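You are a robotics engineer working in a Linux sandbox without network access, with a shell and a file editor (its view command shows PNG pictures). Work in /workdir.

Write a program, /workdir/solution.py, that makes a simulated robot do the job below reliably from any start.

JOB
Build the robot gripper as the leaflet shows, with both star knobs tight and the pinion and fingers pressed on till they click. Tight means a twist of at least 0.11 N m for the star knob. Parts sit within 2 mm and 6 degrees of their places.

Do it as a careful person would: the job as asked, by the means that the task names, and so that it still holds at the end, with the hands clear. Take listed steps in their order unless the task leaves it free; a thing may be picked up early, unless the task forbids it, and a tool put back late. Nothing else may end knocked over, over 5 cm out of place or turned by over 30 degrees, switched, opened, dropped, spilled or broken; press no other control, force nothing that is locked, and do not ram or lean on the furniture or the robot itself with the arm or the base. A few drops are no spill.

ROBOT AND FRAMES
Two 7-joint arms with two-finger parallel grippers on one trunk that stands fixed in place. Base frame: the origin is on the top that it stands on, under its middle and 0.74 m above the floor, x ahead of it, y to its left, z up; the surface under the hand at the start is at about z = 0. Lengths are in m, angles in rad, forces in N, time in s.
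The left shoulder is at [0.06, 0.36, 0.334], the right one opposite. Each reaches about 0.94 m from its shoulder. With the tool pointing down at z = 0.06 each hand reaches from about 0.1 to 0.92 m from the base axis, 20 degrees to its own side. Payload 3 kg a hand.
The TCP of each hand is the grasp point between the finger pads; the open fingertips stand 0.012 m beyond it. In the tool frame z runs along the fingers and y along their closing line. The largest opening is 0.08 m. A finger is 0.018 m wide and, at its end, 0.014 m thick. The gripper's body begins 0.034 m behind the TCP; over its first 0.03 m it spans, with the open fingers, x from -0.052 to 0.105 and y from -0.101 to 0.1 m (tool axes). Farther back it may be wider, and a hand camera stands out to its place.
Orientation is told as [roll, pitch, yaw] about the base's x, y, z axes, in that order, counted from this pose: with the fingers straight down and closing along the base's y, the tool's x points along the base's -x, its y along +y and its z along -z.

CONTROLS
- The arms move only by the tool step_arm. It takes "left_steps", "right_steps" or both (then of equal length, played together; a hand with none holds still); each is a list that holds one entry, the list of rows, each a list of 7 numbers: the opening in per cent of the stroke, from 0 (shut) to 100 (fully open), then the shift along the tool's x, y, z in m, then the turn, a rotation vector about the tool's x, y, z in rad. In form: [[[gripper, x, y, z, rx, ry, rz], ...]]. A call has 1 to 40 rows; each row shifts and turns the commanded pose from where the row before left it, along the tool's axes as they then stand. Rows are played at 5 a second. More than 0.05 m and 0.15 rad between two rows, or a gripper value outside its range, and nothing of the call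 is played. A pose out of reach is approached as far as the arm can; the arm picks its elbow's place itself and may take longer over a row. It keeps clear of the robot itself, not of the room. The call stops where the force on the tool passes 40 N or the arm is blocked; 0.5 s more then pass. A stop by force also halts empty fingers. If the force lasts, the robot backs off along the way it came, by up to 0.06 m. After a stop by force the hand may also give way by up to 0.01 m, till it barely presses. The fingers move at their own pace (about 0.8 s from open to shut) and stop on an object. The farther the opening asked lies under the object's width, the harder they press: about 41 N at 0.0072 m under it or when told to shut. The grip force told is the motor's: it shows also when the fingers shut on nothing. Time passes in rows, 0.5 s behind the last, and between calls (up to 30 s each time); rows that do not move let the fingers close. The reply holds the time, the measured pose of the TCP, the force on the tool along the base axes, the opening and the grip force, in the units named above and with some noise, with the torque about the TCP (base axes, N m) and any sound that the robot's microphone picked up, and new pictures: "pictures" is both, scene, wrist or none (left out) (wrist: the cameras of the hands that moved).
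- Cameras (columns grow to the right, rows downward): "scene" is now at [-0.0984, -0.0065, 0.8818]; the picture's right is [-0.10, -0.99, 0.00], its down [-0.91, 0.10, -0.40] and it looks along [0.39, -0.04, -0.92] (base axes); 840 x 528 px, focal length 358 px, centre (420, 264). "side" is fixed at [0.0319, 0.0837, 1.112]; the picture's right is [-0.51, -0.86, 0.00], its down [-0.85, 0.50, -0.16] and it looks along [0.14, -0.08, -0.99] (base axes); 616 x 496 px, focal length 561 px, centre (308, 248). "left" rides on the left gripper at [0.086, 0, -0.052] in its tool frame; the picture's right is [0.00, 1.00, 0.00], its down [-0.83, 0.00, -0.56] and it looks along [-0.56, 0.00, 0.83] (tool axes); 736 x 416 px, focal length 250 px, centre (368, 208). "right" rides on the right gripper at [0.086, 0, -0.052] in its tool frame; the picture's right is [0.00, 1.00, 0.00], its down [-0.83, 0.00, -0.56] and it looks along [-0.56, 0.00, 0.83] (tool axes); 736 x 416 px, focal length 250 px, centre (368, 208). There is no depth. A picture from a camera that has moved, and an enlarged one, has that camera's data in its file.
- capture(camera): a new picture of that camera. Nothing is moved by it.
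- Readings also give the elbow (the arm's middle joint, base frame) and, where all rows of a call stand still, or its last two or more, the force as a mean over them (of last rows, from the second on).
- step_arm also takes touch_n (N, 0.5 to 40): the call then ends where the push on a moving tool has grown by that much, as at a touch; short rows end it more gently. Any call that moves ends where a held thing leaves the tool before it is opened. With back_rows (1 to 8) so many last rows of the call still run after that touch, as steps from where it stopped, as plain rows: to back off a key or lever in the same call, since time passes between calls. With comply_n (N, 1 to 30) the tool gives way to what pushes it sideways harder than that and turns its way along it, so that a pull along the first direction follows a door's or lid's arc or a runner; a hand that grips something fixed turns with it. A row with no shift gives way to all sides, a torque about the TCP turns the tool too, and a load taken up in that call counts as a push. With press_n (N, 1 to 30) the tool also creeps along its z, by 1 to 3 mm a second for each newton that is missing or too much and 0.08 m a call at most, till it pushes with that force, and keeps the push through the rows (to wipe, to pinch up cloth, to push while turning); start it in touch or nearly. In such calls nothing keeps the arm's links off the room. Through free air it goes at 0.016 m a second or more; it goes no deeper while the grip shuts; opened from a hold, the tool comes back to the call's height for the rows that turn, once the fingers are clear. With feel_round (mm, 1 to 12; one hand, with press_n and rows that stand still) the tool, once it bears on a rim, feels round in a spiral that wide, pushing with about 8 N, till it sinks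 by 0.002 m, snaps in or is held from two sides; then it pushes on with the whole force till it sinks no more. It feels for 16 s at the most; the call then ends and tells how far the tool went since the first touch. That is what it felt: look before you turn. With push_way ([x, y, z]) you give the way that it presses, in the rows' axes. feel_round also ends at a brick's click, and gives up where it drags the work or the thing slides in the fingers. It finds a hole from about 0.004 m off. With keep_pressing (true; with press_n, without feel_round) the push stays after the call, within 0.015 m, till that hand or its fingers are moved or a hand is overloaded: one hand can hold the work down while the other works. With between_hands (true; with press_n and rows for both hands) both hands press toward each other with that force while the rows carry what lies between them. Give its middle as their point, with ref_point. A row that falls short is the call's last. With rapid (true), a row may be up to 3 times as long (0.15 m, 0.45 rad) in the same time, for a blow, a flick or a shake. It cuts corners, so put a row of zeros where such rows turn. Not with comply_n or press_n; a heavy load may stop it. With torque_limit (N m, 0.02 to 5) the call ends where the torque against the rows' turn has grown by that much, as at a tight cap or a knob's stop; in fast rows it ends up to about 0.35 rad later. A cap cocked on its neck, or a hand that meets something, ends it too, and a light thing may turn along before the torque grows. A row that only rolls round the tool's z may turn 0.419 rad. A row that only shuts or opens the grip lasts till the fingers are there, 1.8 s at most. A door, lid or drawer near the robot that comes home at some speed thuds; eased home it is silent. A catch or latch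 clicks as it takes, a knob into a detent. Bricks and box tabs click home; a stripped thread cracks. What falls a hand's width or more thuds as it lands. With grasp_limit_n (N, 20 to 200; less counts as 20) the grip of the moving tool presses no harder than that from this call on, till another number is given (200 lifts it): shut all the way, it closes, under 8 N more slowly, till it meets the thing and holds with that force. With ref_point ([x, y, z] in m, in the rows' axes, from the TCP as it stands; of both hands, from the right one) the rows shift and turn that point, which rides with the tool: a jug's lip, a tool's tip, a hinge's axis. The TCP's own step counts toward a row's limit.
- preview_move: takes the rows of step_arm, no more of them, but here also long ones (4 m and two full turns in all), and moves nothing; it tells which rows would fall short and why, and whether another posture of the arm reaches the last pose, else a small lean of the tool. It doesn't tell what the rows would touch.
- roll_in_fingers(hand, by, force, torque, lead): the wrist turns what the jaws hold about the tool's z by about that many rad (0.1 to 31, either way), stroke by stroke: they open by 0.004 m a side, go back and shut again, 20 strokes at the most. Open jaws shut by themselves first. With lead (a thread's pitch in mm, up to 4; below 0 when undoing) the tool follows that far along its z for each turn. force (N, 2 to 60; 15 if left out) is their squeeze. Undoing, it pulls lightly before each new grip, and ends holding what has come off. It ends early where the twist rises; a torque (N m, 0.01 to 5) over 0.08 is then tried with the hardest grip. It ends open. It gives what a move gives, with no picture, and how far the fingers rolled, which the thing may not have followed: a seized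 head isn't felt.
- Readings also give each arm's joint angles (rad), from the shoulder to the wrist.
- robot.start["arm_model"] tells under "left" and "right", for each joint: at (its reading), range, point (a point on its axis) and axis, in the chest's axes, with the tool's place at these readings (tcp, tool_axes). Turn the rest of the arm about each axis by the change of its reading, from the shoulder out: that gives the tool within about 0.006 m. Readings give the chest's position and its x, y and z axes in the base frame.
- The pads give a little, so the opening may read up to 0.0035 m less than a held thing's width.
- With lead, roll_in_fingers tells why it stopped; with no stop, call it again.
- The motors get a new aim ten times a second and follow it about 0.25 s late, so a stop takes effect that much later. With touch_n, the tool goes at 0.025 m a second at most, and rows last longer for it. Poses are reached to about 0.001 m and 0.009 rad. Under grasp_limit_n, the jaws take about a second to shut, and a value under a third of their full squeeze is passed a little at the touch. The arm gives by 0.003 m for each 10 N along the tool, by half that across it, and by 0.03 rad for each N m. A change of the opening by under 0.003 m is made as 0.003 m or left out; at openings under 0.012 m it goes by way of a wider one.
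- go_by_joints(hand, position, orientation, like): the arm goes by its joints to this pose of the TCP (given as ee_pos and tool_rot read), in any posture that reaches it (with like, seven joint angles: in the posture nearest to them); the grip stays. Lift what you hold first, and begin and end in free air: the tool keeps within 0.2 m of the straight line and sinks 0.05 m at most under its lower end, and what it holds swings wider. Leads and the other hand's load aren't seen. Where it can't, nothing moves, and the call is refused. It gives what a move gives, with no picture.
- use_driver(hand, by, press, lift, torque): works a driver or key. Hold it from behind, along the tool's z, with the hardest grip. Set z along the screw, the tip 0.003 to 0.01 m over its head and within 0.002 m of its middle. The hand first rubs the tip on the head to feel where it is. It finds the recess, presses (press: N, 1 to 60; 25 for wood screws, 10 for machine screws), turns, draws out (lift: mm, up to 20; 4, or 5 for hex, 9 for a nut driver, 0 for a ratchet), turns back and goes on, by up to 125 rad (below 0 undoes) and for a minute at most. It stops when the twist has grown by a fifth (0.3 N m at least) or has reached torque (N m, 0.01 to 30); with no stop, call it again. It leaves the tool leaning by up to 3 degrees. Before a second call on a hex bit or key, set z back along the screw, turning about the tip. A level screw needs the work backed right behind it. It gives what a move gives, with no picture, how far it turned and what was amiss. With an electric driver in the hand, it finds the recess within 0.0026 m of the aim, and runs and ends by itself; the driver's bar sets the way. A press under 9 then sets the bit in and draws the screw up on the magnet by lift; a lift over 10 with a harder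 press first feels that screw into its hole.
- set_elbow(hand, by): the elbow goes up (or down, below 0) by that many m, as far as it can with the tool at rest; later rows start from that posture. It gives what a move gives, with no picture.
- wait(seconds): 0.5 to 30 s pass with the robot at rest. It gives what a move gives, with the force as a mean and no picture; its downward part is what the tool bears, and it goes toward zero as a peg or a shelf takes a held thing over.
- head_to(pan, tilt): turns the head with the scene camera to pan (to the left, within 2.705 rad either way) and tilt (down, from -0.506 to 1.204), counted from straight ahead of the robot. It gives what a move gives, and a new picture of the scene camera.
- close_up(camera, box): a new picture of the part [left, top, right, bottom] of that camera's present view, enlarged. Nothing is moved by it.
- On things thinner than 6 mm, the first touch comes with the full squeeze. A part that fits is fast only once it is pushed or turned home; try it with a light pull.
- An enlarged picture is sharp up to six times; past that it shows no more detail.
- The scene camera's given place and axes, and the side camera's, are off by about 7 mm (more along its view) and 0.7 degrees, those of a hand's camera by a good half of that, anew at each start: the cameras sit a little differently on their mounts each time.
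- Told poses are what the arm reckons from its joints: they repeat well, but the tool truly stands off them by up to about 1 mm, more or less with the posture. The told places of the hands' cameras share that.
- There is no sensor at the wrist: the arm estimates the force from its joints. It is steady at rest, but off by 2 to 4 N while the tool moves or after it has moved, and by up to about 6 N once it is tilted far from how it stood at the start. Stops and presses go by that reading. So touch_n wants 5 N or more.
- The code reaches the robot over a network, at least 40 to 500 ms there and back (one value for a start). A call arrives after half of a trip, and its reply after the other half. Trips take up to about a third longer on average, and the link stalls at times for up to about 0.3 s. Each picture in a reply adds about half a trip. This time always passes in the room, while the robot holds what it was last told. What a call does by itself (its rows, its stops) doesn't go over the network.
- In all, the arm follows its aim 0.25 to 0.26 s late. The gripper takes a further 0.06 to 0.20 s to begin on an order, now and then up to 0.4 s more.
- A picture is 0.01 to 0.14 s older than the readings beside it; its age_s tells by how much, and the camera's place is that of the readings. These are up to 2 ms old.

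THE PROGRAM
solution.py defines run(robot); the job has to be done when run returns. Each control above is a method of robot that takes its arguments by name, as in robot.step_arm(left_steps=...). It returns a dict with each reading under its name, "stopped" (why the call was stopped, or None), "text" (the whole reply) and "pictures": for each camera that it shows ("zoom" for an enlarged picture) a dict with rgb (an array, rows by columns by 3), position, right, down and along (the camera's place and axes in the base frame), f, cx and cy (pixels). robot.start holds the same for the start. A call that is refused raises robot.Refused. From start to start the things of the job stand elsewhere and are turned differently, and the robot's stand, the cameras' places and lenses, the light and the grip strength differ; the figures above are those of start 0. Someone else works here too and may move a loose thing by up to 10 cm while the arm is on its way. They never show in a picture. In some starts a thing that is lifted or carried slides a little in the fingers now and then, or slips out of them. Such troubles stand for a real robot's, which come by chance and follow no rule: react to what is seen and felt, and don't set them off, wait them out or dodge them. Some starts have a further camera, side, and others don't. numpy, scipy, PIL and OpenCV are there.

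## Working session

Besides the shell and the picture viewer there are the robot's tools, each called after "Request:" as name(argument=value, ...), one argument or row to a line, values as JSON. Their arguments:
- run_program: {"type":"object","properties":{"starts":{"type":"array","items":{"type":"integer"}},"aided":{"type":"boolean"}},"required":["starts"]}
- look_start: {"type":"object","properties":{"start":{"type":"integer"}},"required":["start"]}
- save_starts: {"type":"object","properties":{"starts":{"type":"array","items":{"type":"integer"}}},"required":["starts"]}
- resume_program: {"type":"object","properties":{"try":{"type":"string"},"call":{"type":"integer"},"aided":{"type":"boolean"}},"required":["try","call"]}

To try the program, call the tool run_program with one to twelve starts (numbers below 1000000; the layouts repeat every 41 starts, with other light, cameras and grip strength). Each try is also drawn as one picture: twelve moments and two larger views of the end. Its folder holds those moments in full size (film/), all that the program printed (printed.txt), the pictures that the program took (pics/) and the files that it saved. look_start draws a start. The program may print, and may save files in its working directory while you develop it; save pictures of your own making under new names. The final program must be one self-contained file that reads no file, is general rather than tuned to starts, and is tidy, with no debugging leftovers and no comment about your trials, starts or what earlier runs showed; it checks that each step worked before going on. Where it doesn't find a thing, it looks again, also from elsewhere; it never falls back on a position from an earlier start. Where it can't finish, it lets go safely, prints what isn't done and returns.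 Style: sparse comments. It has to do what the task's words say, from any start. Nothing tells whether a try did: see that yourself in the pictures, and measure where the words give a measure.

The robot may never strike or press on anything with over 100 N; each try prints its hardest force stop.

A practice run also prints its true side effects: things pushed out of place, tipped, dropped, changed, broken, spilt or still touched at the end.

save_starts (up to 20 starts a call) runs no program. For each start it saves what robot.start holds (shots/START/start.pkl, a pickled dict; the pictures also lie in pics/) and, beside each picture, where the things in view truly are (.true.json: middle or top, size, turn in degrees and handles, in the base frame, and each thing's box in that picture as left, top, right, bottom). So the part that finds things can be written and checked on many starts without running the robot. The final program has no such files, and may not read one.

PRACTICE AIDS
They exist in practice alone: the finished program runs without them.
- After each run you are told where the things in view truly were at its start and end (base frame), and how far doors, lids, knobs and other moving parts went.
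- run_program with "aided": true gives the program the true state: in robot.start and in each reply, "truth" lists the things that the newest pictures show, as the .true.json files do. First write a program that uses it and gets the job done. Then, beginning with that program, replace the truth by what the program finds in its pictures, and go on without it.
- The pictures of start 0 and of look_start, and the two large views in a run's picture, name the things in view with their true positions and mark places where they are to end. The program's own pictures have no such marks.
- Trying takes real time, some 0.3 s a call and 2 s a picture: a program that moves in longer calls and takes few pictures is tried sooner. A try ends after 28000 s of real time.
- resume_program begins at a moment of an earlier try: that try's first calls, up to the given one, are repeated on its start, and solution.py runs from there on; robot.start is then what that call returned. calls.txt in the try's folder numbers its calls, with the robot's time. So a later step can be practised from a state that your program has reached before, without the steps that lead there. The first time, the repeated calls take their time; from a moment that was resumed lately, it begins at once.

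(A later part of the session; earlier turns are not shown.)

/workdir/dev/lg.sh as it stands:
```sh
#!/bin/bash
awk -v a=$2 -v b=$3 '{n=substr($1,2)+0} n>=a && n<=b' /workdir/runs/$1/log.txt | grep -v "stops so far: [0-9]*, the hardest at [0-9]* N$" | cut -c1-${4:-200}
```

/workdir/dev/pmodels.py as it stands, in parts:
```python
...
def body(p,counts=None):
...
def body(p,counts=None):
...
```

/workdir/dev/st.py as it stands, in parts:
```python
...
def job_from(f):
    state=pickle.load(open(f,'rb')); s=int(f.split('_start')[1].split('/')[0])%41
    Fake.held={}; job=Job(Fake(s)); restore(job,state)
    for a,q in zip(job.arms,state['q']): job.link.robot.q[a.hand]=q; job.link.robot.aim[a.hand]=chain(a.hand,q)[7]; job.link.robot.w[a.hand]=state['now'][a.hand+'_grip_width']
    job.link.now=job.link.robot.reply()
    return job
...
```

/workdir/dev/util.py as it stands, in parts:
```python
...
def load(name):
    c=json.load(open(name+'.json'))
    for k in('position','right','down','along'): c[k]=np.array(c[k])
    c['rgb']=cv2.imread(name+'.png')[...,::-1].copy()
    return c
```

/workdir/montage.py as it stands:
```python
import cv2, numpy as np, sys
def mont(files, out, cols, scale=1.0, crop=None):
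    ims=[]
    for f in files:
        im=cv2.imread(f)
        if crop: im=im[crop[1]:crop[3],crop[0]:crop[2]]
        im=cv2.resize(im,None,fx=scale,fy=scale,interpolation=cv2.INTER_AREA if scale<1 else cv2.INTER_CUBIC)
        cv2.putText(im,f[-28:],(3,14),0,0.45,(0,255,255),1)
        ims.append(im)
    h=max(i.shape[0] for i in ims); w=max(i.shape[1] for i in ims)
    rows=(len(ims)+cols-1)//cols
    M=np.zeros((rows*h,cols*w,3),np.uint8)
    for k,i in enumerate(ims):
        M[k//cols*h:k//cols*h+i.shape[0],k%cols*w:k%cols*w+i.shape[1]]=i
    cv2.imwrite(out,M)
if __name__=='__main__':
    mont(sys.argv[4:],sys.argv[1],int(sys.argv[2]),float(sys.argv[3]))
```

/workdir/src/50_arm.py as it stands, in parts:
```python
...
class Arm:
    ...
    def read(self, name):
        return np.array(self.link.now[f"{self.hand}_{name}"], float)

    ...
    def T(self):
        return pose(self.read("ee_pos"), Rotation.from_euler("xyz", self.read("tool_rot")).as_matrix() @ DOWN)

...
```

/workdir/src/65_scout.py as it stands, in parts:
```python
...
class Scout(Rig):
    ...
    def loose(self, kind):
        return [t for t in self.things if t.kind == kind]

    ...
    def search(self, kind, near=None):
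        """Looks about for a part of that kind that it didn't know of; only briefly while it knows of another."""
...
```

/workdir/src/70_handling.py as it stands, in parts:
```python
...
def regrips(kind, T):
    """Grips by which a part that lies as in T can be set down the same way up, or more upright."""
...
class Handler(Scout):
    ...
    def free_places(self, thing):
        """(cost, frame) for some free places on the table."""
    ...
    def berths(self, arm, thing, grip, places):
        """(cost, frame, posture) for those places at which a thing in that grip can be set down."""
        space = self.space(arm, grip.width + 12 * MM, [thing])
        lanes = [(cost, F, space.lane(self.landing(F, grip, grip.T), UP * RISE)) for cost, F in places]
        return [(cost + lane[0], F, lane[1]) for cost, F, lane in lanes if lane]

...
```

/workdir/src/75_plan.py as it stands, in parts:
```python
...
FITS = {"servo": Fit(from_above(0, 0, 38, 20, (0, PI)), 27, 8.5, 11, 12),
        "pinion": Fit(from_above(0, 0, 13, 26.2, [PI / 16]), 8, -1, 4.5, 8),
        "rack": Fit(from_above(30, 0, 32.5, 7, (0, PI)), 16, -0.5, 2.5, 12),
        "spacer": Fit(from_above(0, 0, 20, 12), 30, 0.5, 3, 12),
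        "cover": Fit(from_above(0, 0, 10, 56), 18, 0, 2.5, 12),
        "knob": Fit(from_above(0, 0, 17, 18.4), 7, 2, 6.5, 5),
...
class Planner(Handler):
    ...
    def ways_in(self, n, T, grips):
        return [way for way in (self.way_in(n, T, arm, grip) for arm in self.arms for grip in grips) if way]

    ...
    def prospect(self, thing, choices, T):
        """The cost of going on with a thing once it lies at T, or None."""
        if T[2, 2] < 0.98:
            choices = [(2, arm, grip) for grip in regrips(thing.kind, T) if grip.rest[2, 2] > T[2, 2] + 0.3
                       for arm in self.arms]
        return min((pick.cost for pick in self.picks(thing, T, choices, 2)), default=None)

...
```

View /workdir/v/m.png

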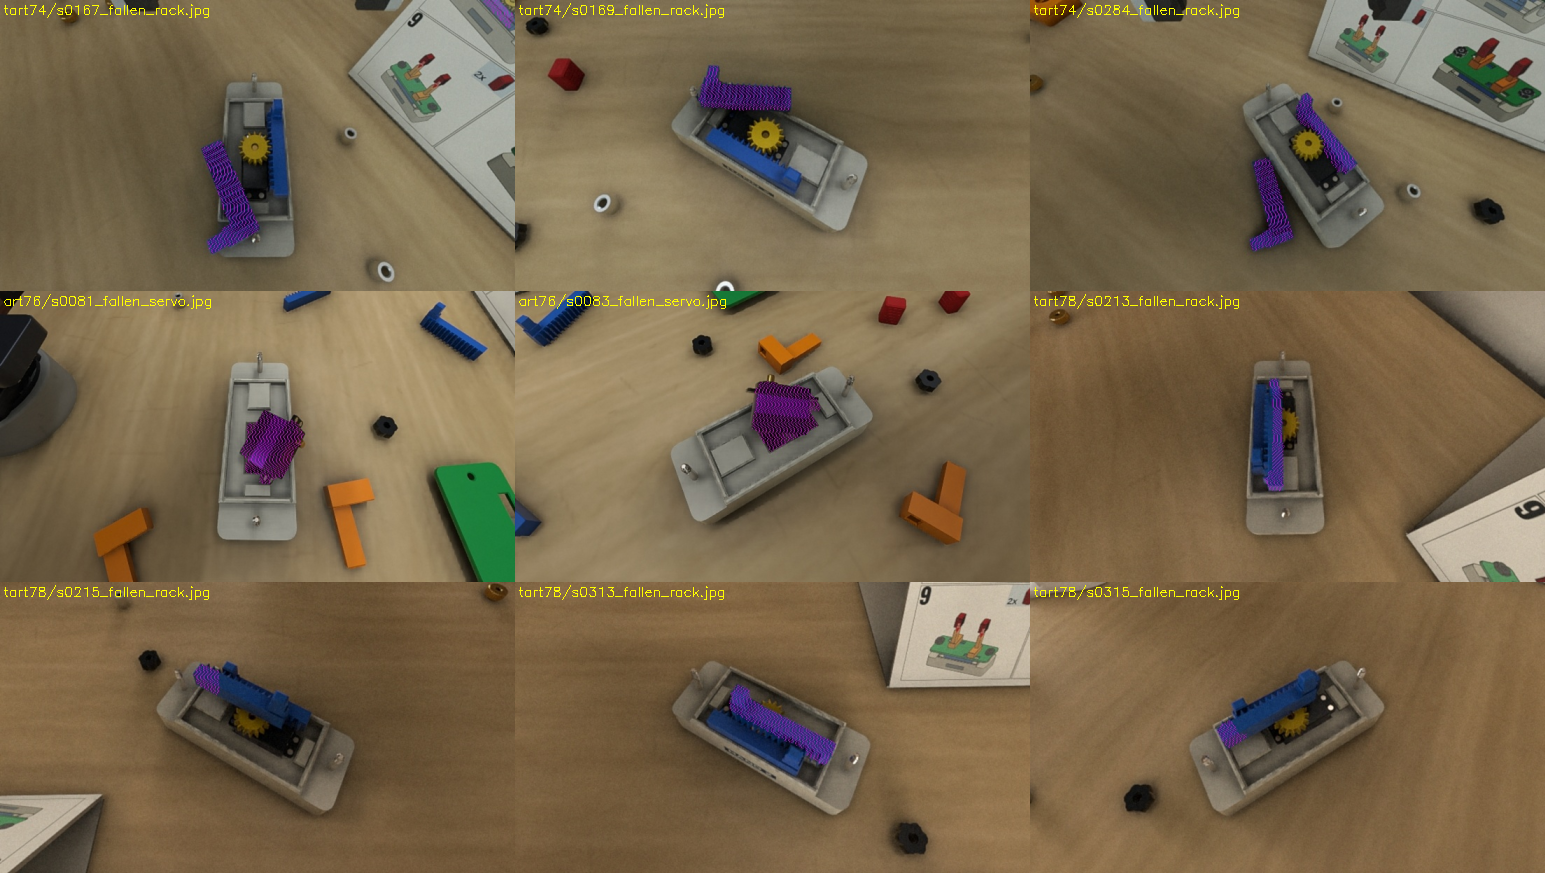

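```bash
cd /workdir && dev/lg.sh 034_start110 208 252 200 | grep -v swing | sed 's/np.float64//g'; ls runs/034_start110/s02[1-4]*.jpg | tr '\n' ' '; echo; grep "TROUBLE\|DROP\|take off\|  shift\|seen\|##" runs/034_start77/log.txt | sed 's/np.float64//g' | cut -c1-120 | awk '{n=substr($1,2)+0} n>390' | head -24
```

```text
[208 t359] identify body right [(0.62)] [0.2 0.1 0. ] up [0. 0. 1.] z 0.1
[208 t359]   member rack 0.54 [ 1.   0.1  1.2  0.   0.  -5.2]
[208 t359] ## fitting a rack
[208 t359]   shift rack 31 159 5 [(11.3), (10.8), (11.1), (11.3), (10.9)]
[215 t376] identify rack left [(0.68), (0.68), (0.15)] [-1.5 -0.3 -0.2] up [ 0. -1.  0.] z 8.1
[216 t376]   refit leaflet 0.5 [ 0. -4.  0.]
[217 t382]    rows 13 miss [ 0.2 -0.2 -0.1 -4.  -0.   1.5] F [-1.4  1.2  1. ] w 0.0799
[218 t382]   low 0.7 [ 0.3 -0.3  0.   0.   0.  -0.2] joint [-0.2 -0.3  0.2  0.   0.  -0.2]
[219 t384]    rows 2 miss [ 0.3 -0.  -0.1 -4.  -0.   1.5] F [-1.3  1.1  1.3] w 0.0715
[220 t384]   shut rack 0.0715 0.67 [-0.4  0.   0.1  0.  -0.2  0. ] hold [-0.7 -0.1  0.1  0.2 -2.7  2.2]
[221 t385]    rows 3 miss [ 0.   0.3  0.3 -4.  -0.   1.5] F [-0.8  1.2 -1.3] w 0.0715
[224 t391]    rows 12 miss [ 0.   0.4 -0.5  5.2  2.2 -2.5] F [-0.9  1.1 -0.3] w 0.0715
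[225 t393]       > step_arm {'touch_n': 6} stopped in row 10 (left hand): the force on the tool changed by as much as was asked; the commanded pose now lies on the row's line, as far along as the tool
[225 t393]    rows 10 miss [-0.1  0.4 -2.4  3.2  2.2 -2.5] F [-1.6  1.3  0.2] w 0.0715
[225 t393]   put rack [-0.1  0.4 -0.4  3.2  2.2 -2.5] height 0.4 [-1.6  1.3  0.2]
[226 t395]    rows 2 miss [0. 0. 0. 0. 0. 0.] F [-1.7  1.5 -0.3] w 0.0799
[227 t396]    rows 3 miss [ 0.  -0.4  0.2  0.   0.   0. ] F [-0.5  0.8  1.2] w 0.0799
[227 t396]   shift rack 31 278 5 [(8.7), (9.5), (9.0), (8.8), (9.2)]
[229 t401] identify rack left [(0.73), (0.73)] [-1.2  1.3 -0.3] up [ 0. -1.  0.] z 8.0
[230 t405]    rows 13 miss [-0.3 -0.1  0.4  3.   0.   1.9] F [-0.5  2.   0.2] w 0.0799
[231 t405]   low 0.76 [ 0.3 -0.1  0.   0.   0.  -1.6] joint [ 0.1 -0.2  0.1  0.   0.  -1.4]
[232 t407]    rows 2 miss [-0.3  0.   0.3  3.   0.   1.9] F [-0.4  2.1  0.2] w 0.0715
[233 t407]   shut rack 0.0715 0.71 [-0.7  0.   0.1  0.   3.1 -0. ] hold [-0.7 -0.4  0.5 -1.   2.  -4. ]
[234 t409]    rows 3 miss [0.2 0.2 0.4 2.  2.  1.9] F [-0.3  1.4 -1. ] w 0.0715
[236 t413]    rows 12 miss [-0.3 -0.6 -0.5 -0.  -1.   2.2] F [-1.   0.7 -0.3] w 0.0715
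[237 t415]    rows 11 miss [-0.2 -0.6 -2.1 -0.  -1.   2.2] F [-1.9  0.5  1.1] w 0.0715
[237 t415]   put rack [-0.2 -0.6 -0.1 -0.  -1.   2.2] height 0.1 [-1.9  0.5  1.1]
[238 t417]    rows 2 miss [-0.2  0.3  0.6 -2.  -0.  -0. ] F [-2.   0.3  1.4] w 0.0799
[239 t418]    rows 3 miss [0.6 0.8 1.3 2.  0.  0. ] F [ 0.1  2.2 -0.6] w 0.0799
[239 t418]   shift rack 31 278 5 [(8.7), (9.5), (9.0), (8.8), (9.2)]
[241 t422] identify rack left [(0.74), (0.74)] [ 0.5  0.1 -0. ] up [ 0. -1.  0.] z 8.2
[242 t427]    rows 13 miss [-0.2 -0.2  0.6  2.  -0.  -0.6] F [-0.7  0.7  1. ] w 0.0799
[243 t427]   low 0.6 [ 0.  -0.5  0.   0.   0.  -1. ] joint [ 0.2  0.1 -0.3  0.   0.  -1. ]
[244 t429]    rows 2 miss [-0.1 -0.2  0.9  4.  -0.  -0.6] F [-0.6  0.6  1.1] w 0.0715
[245 t429]   shut rack 0.0715 0.75 [-1.   0.   0.1  0.   6.8 -0. ] hold [-0.8 -0.6 -0.  -0.9  7.7 -3.7]
[246 t431]    rows 3 miss [ 0.5  0.4  0.2  4.   2.  -0.6] F [-1.7  1.3 -0.4] w 0.0715
[248 t435]    rows 12 miss [-0.2 -0.5 -0.2  0.3 -0.9 -1.1] F [-1.1  2.6 -0.6] w 0.0715
[249 t438]    rows 11 miss [-0.2 -0.3 -1.6  0.3 -0.9 -1.1] F [-1.1  1.9  0.9] w 0.0715
[249 t438]   put rack [-0.2 -0.3  0.4  0.3 -0.9 -1.1] height -0.4 [-1.1  1.9  0.9]
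[250 t439]    rows 2 miss [ 0.   0.1 -0.   0.   0.   0. ] F [-0.8  2.1 -1. ] w 0.0799
[251 t440]    rows 3 miss [0.4 0.5 1.3 0.  0.  0. ] F [-0.2  1.6 -0.6] w 0.0799
[251 t440]   shift rack 31 278 5 [(8.7), (9.5), (9.0), (8.8), (9.2)]
runs/034_start110/s0215_see_rack.jpg runs/034_start110/s0218_low_rack.jpg runs/034_start110/s0220_shut_rack.jpg runs/034_start110/s0229_see_rack.jpg runs/034_start110/s0231_low_rack.jpg runs/034_start110/s0233_shut_rack.jpg runs/034_start110/s0241_see_rack.jpg runs/034_start110/s0243_low_rack.jpg runs/034_start110/s0245_shut_rack.jpg 
[403 t970] take off knob [  4.6 -10.3  68.6] 14.6 got 0.0185 miss [-0.2  0.1  1.3]
[412 t986]   seen knob 0.59 [0.38  0.06  0.007] up [-0. -0.  1.] -167
[413 t986]   seen knob 0.61 [0.38  0.06  0.007] up [-0. -0.  1.] -167
[416 t996]   shift knob 163 620 6 [(11.1), (11.1), (11.5), (11.6), (10.8)]
[428 t1024]   shift knob 163 601 6 [(11.1), (10.7), (11.5), (11.1), (11.6)]
[440 t1051]   shift knob 163 601 7 [(11.1), (10.7), (11.5), (11.1), (10.8)]
[452 t1079]   shift knob 163 601 7 [(11.1), (10.7), (11.5), (11.1), (10.8)]
[464 t1105]   shift knob 163 601 7 [(11.1), (10.7), (11.5), (11.1), (10.8)]
[476 t1132]   shift knob 163 601 6 [(11.1), (10.7), (11.5), (11.1), (11.6)]
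[488 t1159]   shift knob 163 601 6 [(11.0), (11.5), (10.7), (11.1), (11.6)]
[500 t1185]   shift knob 163 601 7 [(11.1), (10.7), (11.5), (11.1), (10.8)]
[512 t1211]   shift knob 163 601 6 [(11.1), (10.7), (11.5), (11.1), (11.6)]
[524 t1238] TROUBLE Trouble('no way was found to take a knob') 
[525 t1238]   shift knob 163 601 6 [(11.1), (10.7), (11.5), (11.1), (11.6)]
[537 t1264]   shift knob 163 601 7 [(11.1), (10.7), (11.5), (11.1), (10.8)]
[549 t1290]   shift knob 163 601 7 [(11.1), (10.7), (11.5), (11.1), (10.8)]
[561 t1317]   shift knob 163 601 6 [(11.1), (10.7), (11.5), (11.1), (11.6)]
[573 t1343]   shift knob 163 601 7 [(11.1), (10.7), (11.5), (11.1), (10.8)]
[585 t1370]   shift knob 163 601 7 [(11.1), (10.7), (11.5), (11.1), (10.8)]
[597 t1394]   shift knob 163 601 7 [(11.1), (10.7), (11.5), (11.1), (10.8)]
[609 t1421]   shift knob 163 601 6 [(11.1), (10.7), (11.5), (11.1), (11.6)]
[621 t1447]   shift knob 163 601 7 [(11.1), (10.7), (11.5), (11.1), (10.8)]
[633 t1473]   shift knob 163 601 7 [(11.1), (10.7), (11.5), (11.1), (10.8)]
[645 t1499] TROUBLE Trouble('no way was found to take a knob') 
```

```bash
cd /workdir/dev && cat > t49.py <<'EOF'
from st import *
for f,kind,n in (('../runs/034_start110/c0335_trouble.state','rack',4),('../runs/034_start77/c0524_trouble.state','knob',9)):
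    job=job_from(f); thing=job.loose(kind)[0]; print(kind,thing.T)
    choices=[way[:3] for way in job.ways_in(n,job.body.T,FITS[kind].grips)]
    grips,places=regrips(kind,thing.T),job.free_places(thing)
    for arm,rises in itertools.product(job.arms,(True,False)):
        ch=[(0,arm,g) for g in grips if (g.rest[2,2]>thing.T[2,2]+0.3)==rises]
        picks=job.picks(thing,thing.T,ch)
        print(arm.hand,rises,len(ch),[(round(p.cost,1),round(p.grip.cost,1),round(p.grip.rest[2,2],1)) for p in picks])
        for p in picks[:4]:
            b=job.berths(arm,thing,p.grip,places); b=sorted(b,key=lambda b:b[0])
            print('    berths',len(b),[(round(c,1),job.prospect(thing,choices,F@p.grip.rest)) for c,F,q in b[:3]])
EOF
python t49.py 2>&1 | sed 's/np.float64//g'
```

```text
rack [[-0.866 -0.    -0.5    0.469]
 [ 0.5   -0.    -0.866  0.316]
 [ 0.    -1.     0.     0.008]
 [ 0.     0.     0.     1.   ]]
left True 3 [((3.0), (2.0), (1.0)), ((3.1), (2.2), (1.0)), ((3.4), (2.3), (1.0))]
    berths 26 [((0.8), 4.999581520393905), ((0.8), 5.17361283145701), ((0.9), 2.4037884342231415)]
    berths 32 [((0.6), 1.5139570059789138), ((0.7), 2.678583712300597), ((0.7), 2.4656877463088267)]
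    berths 29 [((0.7), 2.678583712300597), ((0.7), 2.4656877463088267), ((0.7), 1.5139570059789138)]
left False 28 [((0.4), (0.3), (0.0)), ((0.7), (0.3), (0.0)), ((0.7), (0.6), (0.0)), ((1.0), (0.7), (0.0)), ((1.1), (0.6), (0.0)), ((1.1), (0.6), (0.0)), ((1.2), (0.6), (0.0)), ((1.7), (0.7), (0.0))]
    berths 45 [((0.5), (4.947501144781347)), ((0.5), (5.1796170272612905)), ((0.5), (5.001972043487672))]
    berths 42 [((0.5), (4.881053392622015)), ((0.5), (5.3769372680767455)), ((0.5), (4.87413500414571))]
    berths 44 [((0.5), (5.1796170272612905)), ((0.5), (5.5728640418114175)), ((0.5), (5.000549447296239))]
    berths 40 [((0.6), (4.87413500414571)), ((0.6), (5.001972043487672)), ((0.7), (5.53852490845942))]
right True 3 [((2.9), (2.0), (1.0)), ((3.7), (2.3), (1.0)), ((4.4), (2.2), (1.0))]
    berths 19 [((1.0), 5.17361283145701), ((1.0), 2.4037884342231415), ((1.0), None)]
    berths 20 [((0.8), 2.4037884342231415), ((0.8), 1.3690659657823534), ((0.8), 1.4375931046894599)]
    berths 19 [((0.6), 1.4375931046894599), ((0.7), 1.6944050606863654), ((0.7), 1.3690659657823534)]
right False 28 [((1.0), (0.3), (0.0)), ((1.3), (0.3), (0.0)), ((1.3), (0.6), (0.0)), ((1.5), (0.7), (0.0)), ((1.5), (0.6), (0.0)), ((1.7), (0.7), (0.0)), ((1.9), (0.8), (0.0)), ((2.4), (0.9), (0.0))]
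    berths 23 [((0.6), (4.881053392622015)), ((0.6), (5.3769372680767455)), ((0.6), (4.87413500414571))]
    berths 23 [((0.6), (4.947501144781347)), ((0.6), (5.001972043487672)), ((0.6), (5.1796170272612905))]
    berths 23 [((0.6), (4.881053392622015)), ((0.6), (5.3769372680767455)), ((0.6), None)]
    berths 23 [((0.6), (4.881053392622015)), ((0.6), (4.87413500414571)), ((0.7), (5.3769372680767455))]
knob [[-0.866 -0.5    0.     0.38 ]
 [-0.5    0.866  0.     0.06 ]
 [-0.     0.    -1.     0.013]
 [ 0.     0.     0.     1.   ]]
left True 3 [((2.8), (2.0), (0.0)), ((2.9), (2.0), (0.0)), ((3.1), (2.0), (0.0)), ((3.3), (2.3), (0.0)), ((3.5), (2.0), (0.0)), ((3.6), (2.2), (0.0)), ((4.7), (2.3), (0.0)), ((5.7), (2.3), (0.0))]
    berths 36 [((0.3), (4.913780704406723)), ((0.3), None), ((0.4), (4.487685147506028))]
    berths 36 [((0.3), (4.913780704406723)), ((0.3), None), ((0.4), (4.487685147506028))]
    berths 36 [((0.3), (4.913780704406723)), ((0.3), None), ((0.4), (4.487685147506028))]
    berths 47 [((0.1), (5.929256283637848)), ((0.1), (5.726447500378442)), ((0.2), (4.809449097441007))]
left False 160 [((0.6), (0.0), (-1.0)), ((0.6), (0.0), (-1.0)), ((0.7), (0.0), (-1.0)), ((0.7), (0.0), (-1.0)), ((0.7), (0.0), (-1.0)), ((0.8), (0.0), (-1.0)), ((0.8), (0.0), (-1.0)), ((1.3), (0.0), (-1.0))]
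    berths 72 [((0.1), (4.5111897769058595)), ((0.1), (4.433907287045221)), ((0.1), (4.518333628657873))]
    berths 72 [((0.1), (4.5111897769058595)), ((0.1), (4.433907287045221)), ((0.1), (4.518333628657873))]
    berths 72 [((0.1), (4.5111897769058595)), ((0.1), (4.553279390818791)), ((0.1), (4.81392872075423))]
    berths 72 [((0.1), (4.5111897769058595)), ((0.1), (4.433907287045221)), ((0.1), (4.518333628657873))]
right True 3 [((2.5), (2.0), (0.0)), ((2.6), (2.0), (0.0)), ((2.6), (2.0), (0.0)), ((3.3), (2.3), (0.0)), ((3.6), (2.3), (0.0)), ((3.6), (2.2), (0.0)), ((3.9), (2.0), (0.0)), ((4.4), (2.3), (0.0))]
    berths 37 [((0.3), None), ((0.3), None), ((0.4), None)]
    berths 37 [((0.3), None), ((0.3), None), ((0.4), None)]
    berths 37 [((0.3), None), ((0.3), None), ((0.4), None)]
    berths 47 [((0.1), (4.809449097441007)), ((0.2), (5.929256283637848)), ((0.2), (5.265378304852963))]
right False 160 [((0.1), (0.0), (-1.0)), ((0.2), (0.0), (-1.0)), ((0.3), (0.0), (-1.0)), ((0.3), (0.0), (-1.0)), ((0.3), (0.0), (-1.0)), ((0.5), (0.0), (-1.0)), ((0.5), (0.0), (-1.0)), ((0.8), (0.0), (-1.0))]
    berths 72 [((0.1), (4.81392872075423)), ((0.1), (4.5111897769058595)), ((0.1), (4.5111897769058595))]
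    berths 72 [((0.1), (4.81392872075423)), ((0.1), (4.5111897769058595)), ((0.1), (4.5111897769058595))]
    berths 72 [((0.1), (4.81392872075423)), ((0.1), (4.5111897769058595)), ((0.1), (4.5111897769058595))]
    berths 72 [((0.1), (4.81392872075423)), ((0.1), (4.5111897769058595)), ((0.1), (4.5111897769058595))]
```

```bash
cd /workdir && grep "TROUBLE\|DROP\|take off\|  shift\|seen\|##\|identify tip" runs/034_start105/log.txt | sed 's/np.float64//g' | cut -c1-150 | awk '{n=substr($1,2)+0} n>440' | head -50; ls runs/034_start105/c0[6-9]*.state | tr '\n' ' '
```

```text
[442 t1089] take off knob [ 4.3 -3.9 66. ] 14.3 got 0.0185 miss [ 0.1 -0.  -0.1]
[451 t1106]   seen knob 0.65 [ 0.322 -0.04   0.007] up [0. 0. 1.] 8
[472 t1147] ## tightening a knob
[547 t1518] ## fitting a finger
[547 t1518]   shift finger 298 384 5 [(8.7), (7.8), (7.7), (9.6), (7.8)]
[564 t1560]   shift finger 298 176 7 [(13.1), (10.8), (10.8), (11.8), (11.8)]
[581 t1598]   shift finger 298 465 4 [(2.1), (2.4), (2.3), (2.5), (2.6)]
[602 t1644] TROUBLE Lost('the finger slipped out of the left hand') 
[606 t1649]   seen finger 0.62 [ 0.345 -0.059  0.007] up [-0.994  0.    -0.113] -144
[607 t1649]   seen finger 0.67 [ 0.345 -0.06   0.007] up [-0.994  0.    -0.113] -144
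[608 t1649]   shift finger 298 475 5 [(3.2), (2.6), (2.7), (3.4), (3.4)]
[644 t1724] ## fitting a finger
[644 t1724]   shift finger 298 525 5 [(2.0), (2.0), (2.1), (2.5), (2.1)]
[680 t1804] ## fitting a tip
[683 t1811] identify tip left [(0.81), (0.81)] [ 3.4 -0.7 -0.2] up [0. 0. 1.] z -0.2
[692 t1825] DROP tip [-23.6  12.  174.7]
[694 t1828] TROUBLE Lost('the tip was dropped') 
[706 t1845]   seen tip 0.67 [0.531 0.194 0.007] up [1. 0. 0.] 51
[707 t1845]   seen tip 0.68 [0.531 0.194 0.007] up [1. 0. 0.] 51
[711 t1855] identify tip left [(0.78), (0.78)] [-2.5  0.4 -0.3] up [0. 0. 1.] z -0.3
[730 t1888] ## fitting a tip
[730 t1888]   shift tip 103 0 0 []
[733 t1894] identify tip left [(0.61), (0.62)] [-1.   0.5 -0.5] up [1. 0. 0.] z 6.8
[734 t1894]   shift tip 95 0 0 []
[734 t1894] TROUBLE Lost('no hand gets to the tip') 
[742 t1922]   seen tip 0.8 [0.53  0.195 0.007] up [1. 0. 0.] -130
[742 t1922]   shift tip 103 0 0 []
[745 t1931] identify tip left [(0.41), (0.78)] [-0.5 -0.1 -0.3] up [1. 0. 0.] z 7.0
[746 t1931]   shift tip 95 0 0 []
[749 t1950] identify tip left [(0.82), (0.82)] [ 0.2 -0.1  0. ] up [1. 0. 0.] z 7.1
[757 t1968] identify tip left [(0.11)] [ 4.3 -6.  -0. ] up [1. 0. 0.] z 7.3
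[757 t1968] TROUBLE Lost("the tip isn't where it was") 
[765 t1982]   seen tip 0.62 [0.528 0.203 0.007] up [1. 0. 0.] -130
[766 t1982]   shift tip 103 165 5 [(5.8), (5.9), (5.9), (6.0), (6.0)]
[770 t1997] identify tip left [(0.55), (0.7)] [-0.3  0.1 -0.3] up [1. 0. 0.] z 7.1
[771 t1997]   shift tip 95 51 5 [(14.2), (14.1), (13.9), (14.1), (14.7)]
[773 t2002] identify tip left [(0.81), (0.82)] [-0.2 -0.   0.2] up [1. 0. 0.] z 7.3
[774 t2002]   shift tip 103 0 0 []
[774 t2002]   shift body 270 286 2 [(1.2), (1.2), (1.2), (1.3), (1.3)]
[780 t2031] TROUBLE Trouble('something is in the way next to the body') 
[782 t2033]   shift tip 103 0 0 []
[782 t2033]   shift body 270 283 3 [(0.7), (0.8), (0.9), (1.0), (1.0)]
[785 t2056] TROUBLE Trouble('something is in the way next to the body') 
[787 t2058]   shift tip 103 0 0 []
[787 t2058]   shift body 270 282 3 [(1.0), (1.1), (1.1), (1.2), (1.3)]
[790 t2080] TROUBLE Trouble('something is in the way next to the body') 
[792 t2081]   shift tip 103 0 0 []
[792 t2081]   shift body 270 285 3 [(1.1), (1.2), (1.3), (1.3), (1.3)]
[799 t2112] TROUBLE Trouble('something is in the way next to the body') 
[801 t2113]   shift tip 103 0 0 []
runs/034_start105/c0602_trouble.state runs/034_start105/c0644_finger.state runs/034_start105/c0680_tip.state runs/034_start105/c0694_trouble.state runs/034_start105/c0730_tip.state runs/034_start105/c0734_trouble.state runs/034_start105/c0757_trouble.state runs/034_start105/c0780_trouble.state runs/034_start105/c0785_trouble.state runs/034_start105/c0790_trouble.state runs/034_start105/c0799_trouble.state runs/034_start105/c0804_trouble.state runs/034_start105/c0809_trouble.state runs/034_start105/c0814_trouble.state runs/034_start105/c0820_trouble.state runs/034_start105/c0825_trouble.state runs/034_start105/c0830_trouble.state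 runs/034_start105/c0835_trouble.state runs/034_start105/c0840_trouble.state 
```

```bash
cd /workdir/dev && python st.py ../runs/034_start105/c0780_trouble.state tip /workdir/v/p1.png; cd .. && python montage.py v/m.png 2 1.0 runs/034_start105/s0733_see_tip.jpg runs/034_start105/s0773_see_tip.jpg $(ls runs/034_start105/pics/*scene.png | tail -1) && python - <<'EOF'
import cv2, numpy as np
a=cv2.imread('/workdir/v/p1.png')[:620,200:1100]; b=cv2.imread('/workdir/v/m.png')
b=cv2.resize(b,None,fx=620/b.shape[0],fy=620/b.shape[0]); cv2.imwrite('/workdir/v/m.png',np.hstack([a,b]))
EOF
```

```text
tip [0.527 0.203 0.007] left ['floor-103', 'floor-48', 'floor-74', 'floor-74']
   regrips [('leaflet-29', 24), ('leaflet-24', 16), ('leaflet-19', 12), ('leaflet-21', 6), ('leaflet-14', 6), ('leaflet-25', 5), ('leaflet-5', 5), ('leaflet-23', 4)]
tip [0.527 0.203 0.007] right ['floor-103', 'floor-48', 'floor-74', 'floor-74']
   regrips [('leaflet-29', 24), ('leaflet-24', 16), ('leaflet-19', 12), ('leaflet-21', 6), ('leaflet-14', 6), ('leaflet-25', 5), ('leaflet-5', 5), ('leaflet-23', 4)]
```

View /workdir/v/m.png

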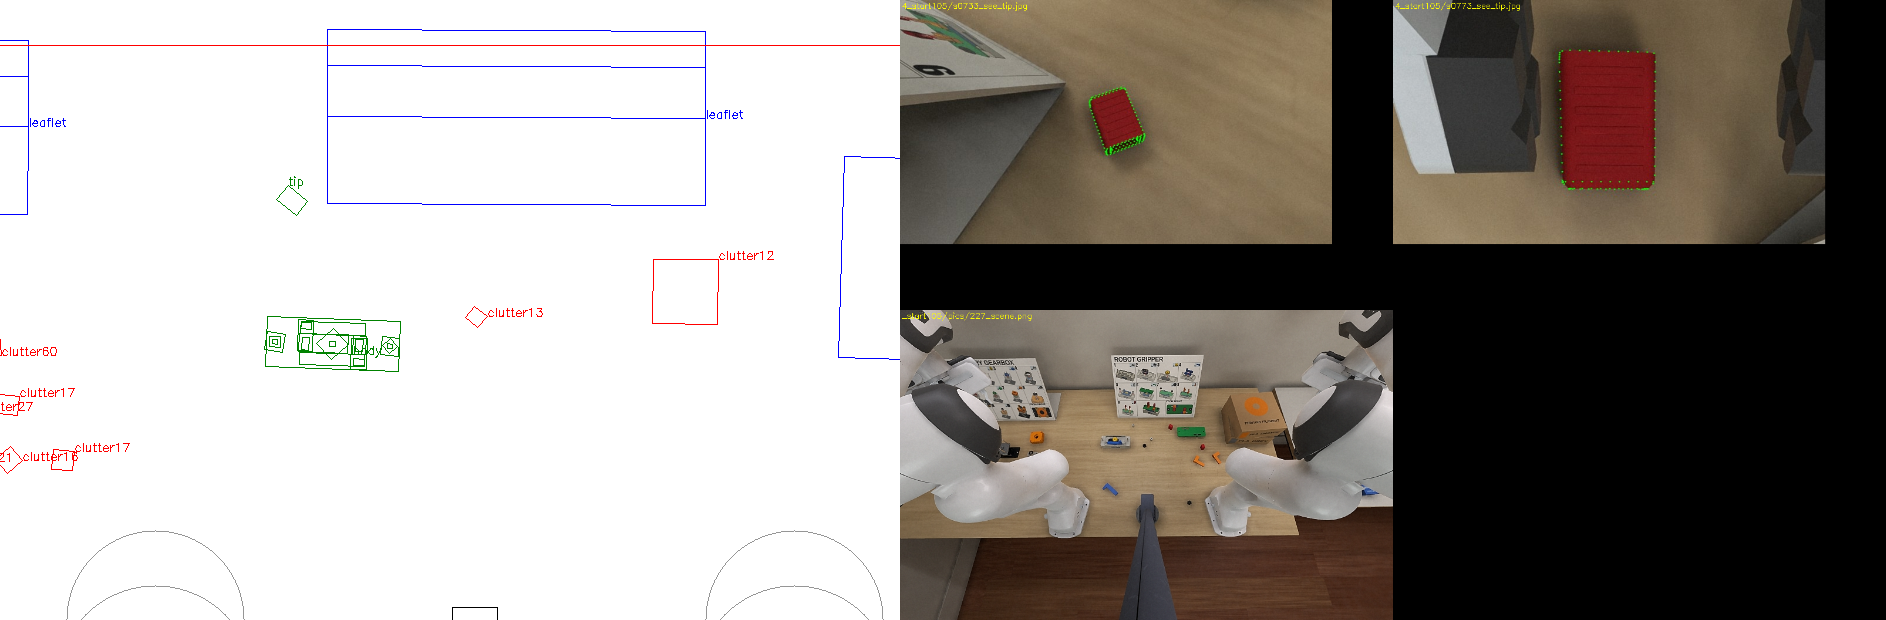

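```bash
cd /workdir && python - <<'EOF'
import glob,re,pickle,numpy as np
NAMES = {"gripper body": "body", "servo": "servo", "slotted cover": "cover", "toothed rack": "rack", "spacer": "spacer","finger tip": "tip", "pinion": "pinion", "star knob": "knob", "gripper finger": "finger"}
for f in sorted(glob.glob('runs/02[6-9]*/log.txt')+glob.glob('runs/03*/log.txt')):
    L=open(f).read().splitlines()
    for i,l in enumerate(L):
        if 'slipped out' in l:
            kind=re.search(r'the (\w+) slipped',l).group(1); call=int(l[1:].split()[0])
            how=[x for x in L[max(i-4,0):i] if 'left the tool' in x]
            how=how[-1].split('>')[1].split()[0] if how else '?'
            nxt=[x for x in L[i+1:i+60] if ('seen '+kind in x or 'take off' in x or 'TROUBLE' in x)][:1]
            try:
                st=pickle.load(open(f.replace('log.txt',f'c{call:04d}_trouble.state'),'rb'))
                b=[t[1][:3,3] for t in st['things'] if t[5]]
                hand='left' if 'left hand' in l else 'right'
                P=np.array(st['now'][hand+'_ee_pos']); d=np.linalg.norm(P[:2]-b[0][:2]) if b else -1
            except Exception as e: P=np.zeros(3); d=-2
            print(f.split('/')[1],call,kind,how,np.round(P,2),'d_body',round(d,2),'|',nxt[0].split(']',1)[1].strip()[:80] if nxt else '')
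EOF
```

```text
028_start9 584 knob step_arm [0.3  0.32 0.08] d_body 0.31 | seen knob 0.45 [0.291 0.319 0.009] up [0.    1.    0.002] 118Traceback (most recent call last):
  File "<stdin>", line 9, in <module>
IndexError: list index out of range
```

```bash
cd /workdir && cat > dev/slips.py <<'EOF'
import glob,re,pickle,numpy as np,sys
for f in sorted(sum((glob.glob(f'/workdir/runs/{p}*/log.txt') for p in sys.argv[1:]),[])):
    L=open(f).read().splitlines()
    for i,l in enumerate(L):
        if 'slipped out' in l and l.startswith('['):
            kind=re.search(r'the (\w+) slipped',l).group(1); call=int(l[1:].split()[0])
            how=[x for x in L[max(i-4,0):i] if 'left the tool' in x and '>' in x]
            how=how[-1].split('>')[1].split()[0] if how else '?'
            nxt=[x for x in L[i+1:i+60] if ('seen '+kind in x or 'take off' in x or 'TROUBLE' in x)][:1]
            try:
                st=pickle.load(open(f.replace('log.txt',f'c{call:04d}_trouble.state'),'rb'))
                b=[t[1][:3,3] for t in st['things'] if t[5]]
                hand='left' if 'left hand' in l else 'right'
                P=np.array(st['now'][hand+'_ee_pos']); d=np.linalg.norm(P[:2]-b[0][:2]) if b else -1
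            except Exception as e: P=np.zeros(3); d=-2
            print(f.split('/')[3],call,kind,how,np.round(P,2),'d_body',round(d,2),'|',nxt[0].split(']',1)[1].strip()[:80] if nxt else '')
EOF
python dev/slips.py 029 03
```

```text
030_start49 132 rack go_by_joints [0.4  0.19 0.1 ] d_body 0.17 | seen rack 0.44 [0.361 0.192 0.018] up [0. 0. 1.] 56
031_start43 577 finger step_arm [ 0.31 -0.23  0.1 ] d_body 0.18 | seen finger 0.64 [ 0.29  -0.233  0.028] up [0. 0. 1.] 114
031_start45 513 finger step_arm [0.3  0.21 0.1 ] d_body 0.21 | seen finger 0.68 [0.3   0.201 0.028] up [0. 0. 1.] -179
031_start48 522 finger go_by_joints [ 0.38 -0.07  0.11] d_body 0.19 | seen finger 0.62 [ 0.366 -0.09   0.007] up [-0.994  0.    -0.113] 4
031_start52 87 servo step_arm [0.2  0.12 0.11] d_body 0.18 | seen servo 0.55 [0.184 0.089 0.01 ] up [ 0. -1.  0.] 154
031_start52 117 servo step_arm [0.2  0.12 0.11] d_body 0.18 | seen servo 0.69 [0.234 0.116 0.02 ] up [0. 0. 1.] 61
031_start52 575 finger go_by_joints [0.24 0.1  0.11] d_body 0.14 | seen finger 0.64 [0.17  0.072 0.007] up [ 0.994  0.    -0.113] 161
031_start52 673 finger step_arm [ 0.23 -0.02  0.1 ] d_body 0.21 | seen finger 0.58 [ 0.221 -0.018  0.028] up [0. 0. 1.] 91
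031_start65 159 rack go_by_joints [0.32 0.11 0.11] d_body 0.13 | seen rack 0.69 [0.461 0.222 0.018] up [0. 0. 1.] 87
031_start65 225 rack step_arm [0.19 0.13 0.04] d_body 0.24 | seen rack 0.56 [0.212 0.106 0.007] up [ 0. -1.  0.] 138
031_start81 493 finger step_arm [ 0.2  -0.01  0.09] d_body 0.19 | seen finger 0.59 [0.207 0.02  0.007] up [ 0.994  0.    -0.113] 59
031_start81 508 finger step_arm [0.2  0.01 0.08] d_body 0.18 | seen finger 0.75 [ 0.228 -0.063  0.007] up [ 0.994  0.    -0.113] -45
032_start55 48 body step_arm [ 0.28 -0.2   0.08] d_body -1 | seen body 0.54 [ 0.257 -0.259  0.029] up [0. 0. 1.] -116
032_start55 78 body step_arm [ 0.32 -0.02  0.1 ] d_body -1 | seen body 0.57 [ 0.32  -0.021  0.029] up [0. 0. 1.] -30
032_start58 660 finger go_by_joints [ 0.25 -0.16  0.16] d_body 0.22 | seen finger 0.6 [ 0.347 -0.191  0.017] up [ 0.     1.    -0.025] -145
032_start63 143 rack step_arm [ 0.4  -0.05  0.1 ] d_body 0.25 | seen rack 0.35 [ 0.388 -0.032  0.009] up [ 0.289  0.    -0.957] 130
032_start63 394 knob step_arm [ 0.42 -0.06  0.16] d_body 0.26 | seen knob 0.57 [0.37  0.102 0.009] up [0.    1.    0.002] -90
032_start63 443 knob go_by_joints [0.36 0.18 0.09] d_body 0.15 | seen knob 0.47 [0.33  0.335 0.007] up [-0. -0.  1.] 162
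032_start72 490 finger step_arm [ 0.28 -0.21  0.11] d_body 0.23 | seen finger 0.67 [ 0.212 -0.103  0.007] up [-0.994  0.    -0.113] -32
032_start72 609 finger step_arm [0.42 0.2  0.1 ] d_body 0.21 | seen finger 0.77 [0.474 0.236 0.007] up [-0.994  0.    -0.113] -161
034_start105 36 body go_by_joints [0.36 0.16 0.1 ] d_body -1 | seen body 0.61 [0.363 0.16  0.029] up [0. 0. 1.] -90
034_start105 188 rack ? [0.1  0.19 0.09] d_body 0.26 | seen rack 0.64 [0.113 0.175 0.007] up [ 0. -1.  0.] 48
034_start105 602 finger step_arm [ 0.31 -0.12  0.1 ] d_body 0.28 | seen finger 0.62 [ 0.345 -0.059  0.007] up [-0.994  0.    -0.113] -144
034_start126 36 body step_arm [0.32 0.1  0.1 ] d_body -1 | seen body 0.6 [0.314 0.121 0.029] up [0. 0. 1.] -50
034_start126 581 finger go_by_joints [ 0.34 -0.05  0.12] d_body 0.19 | seen finger 0.57 [ 0.307 -0.042  0.007] up [-0.994  0.    -0.113] -57
034_start73 211 spacer step_arm [0.26 0.02 0.09] d_body 0.19 | seen spacer 0.67 [0.261 0.021 0.009] up [0. 0. 1.] 0
034_start73 265 cover go_by_joints [0.2  0.02 0.08] d_body 0.23 | seen cover 0.78 [0.2   0.018 0.014] up [0. 0. 1.] 2
034_start79 41 body step_arm [ 0.1  -0.17  0.11] d_body -1 | seen body 0.34 [ 0.054 -0.157  0.029] up [0. 0. 1.] -97
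```

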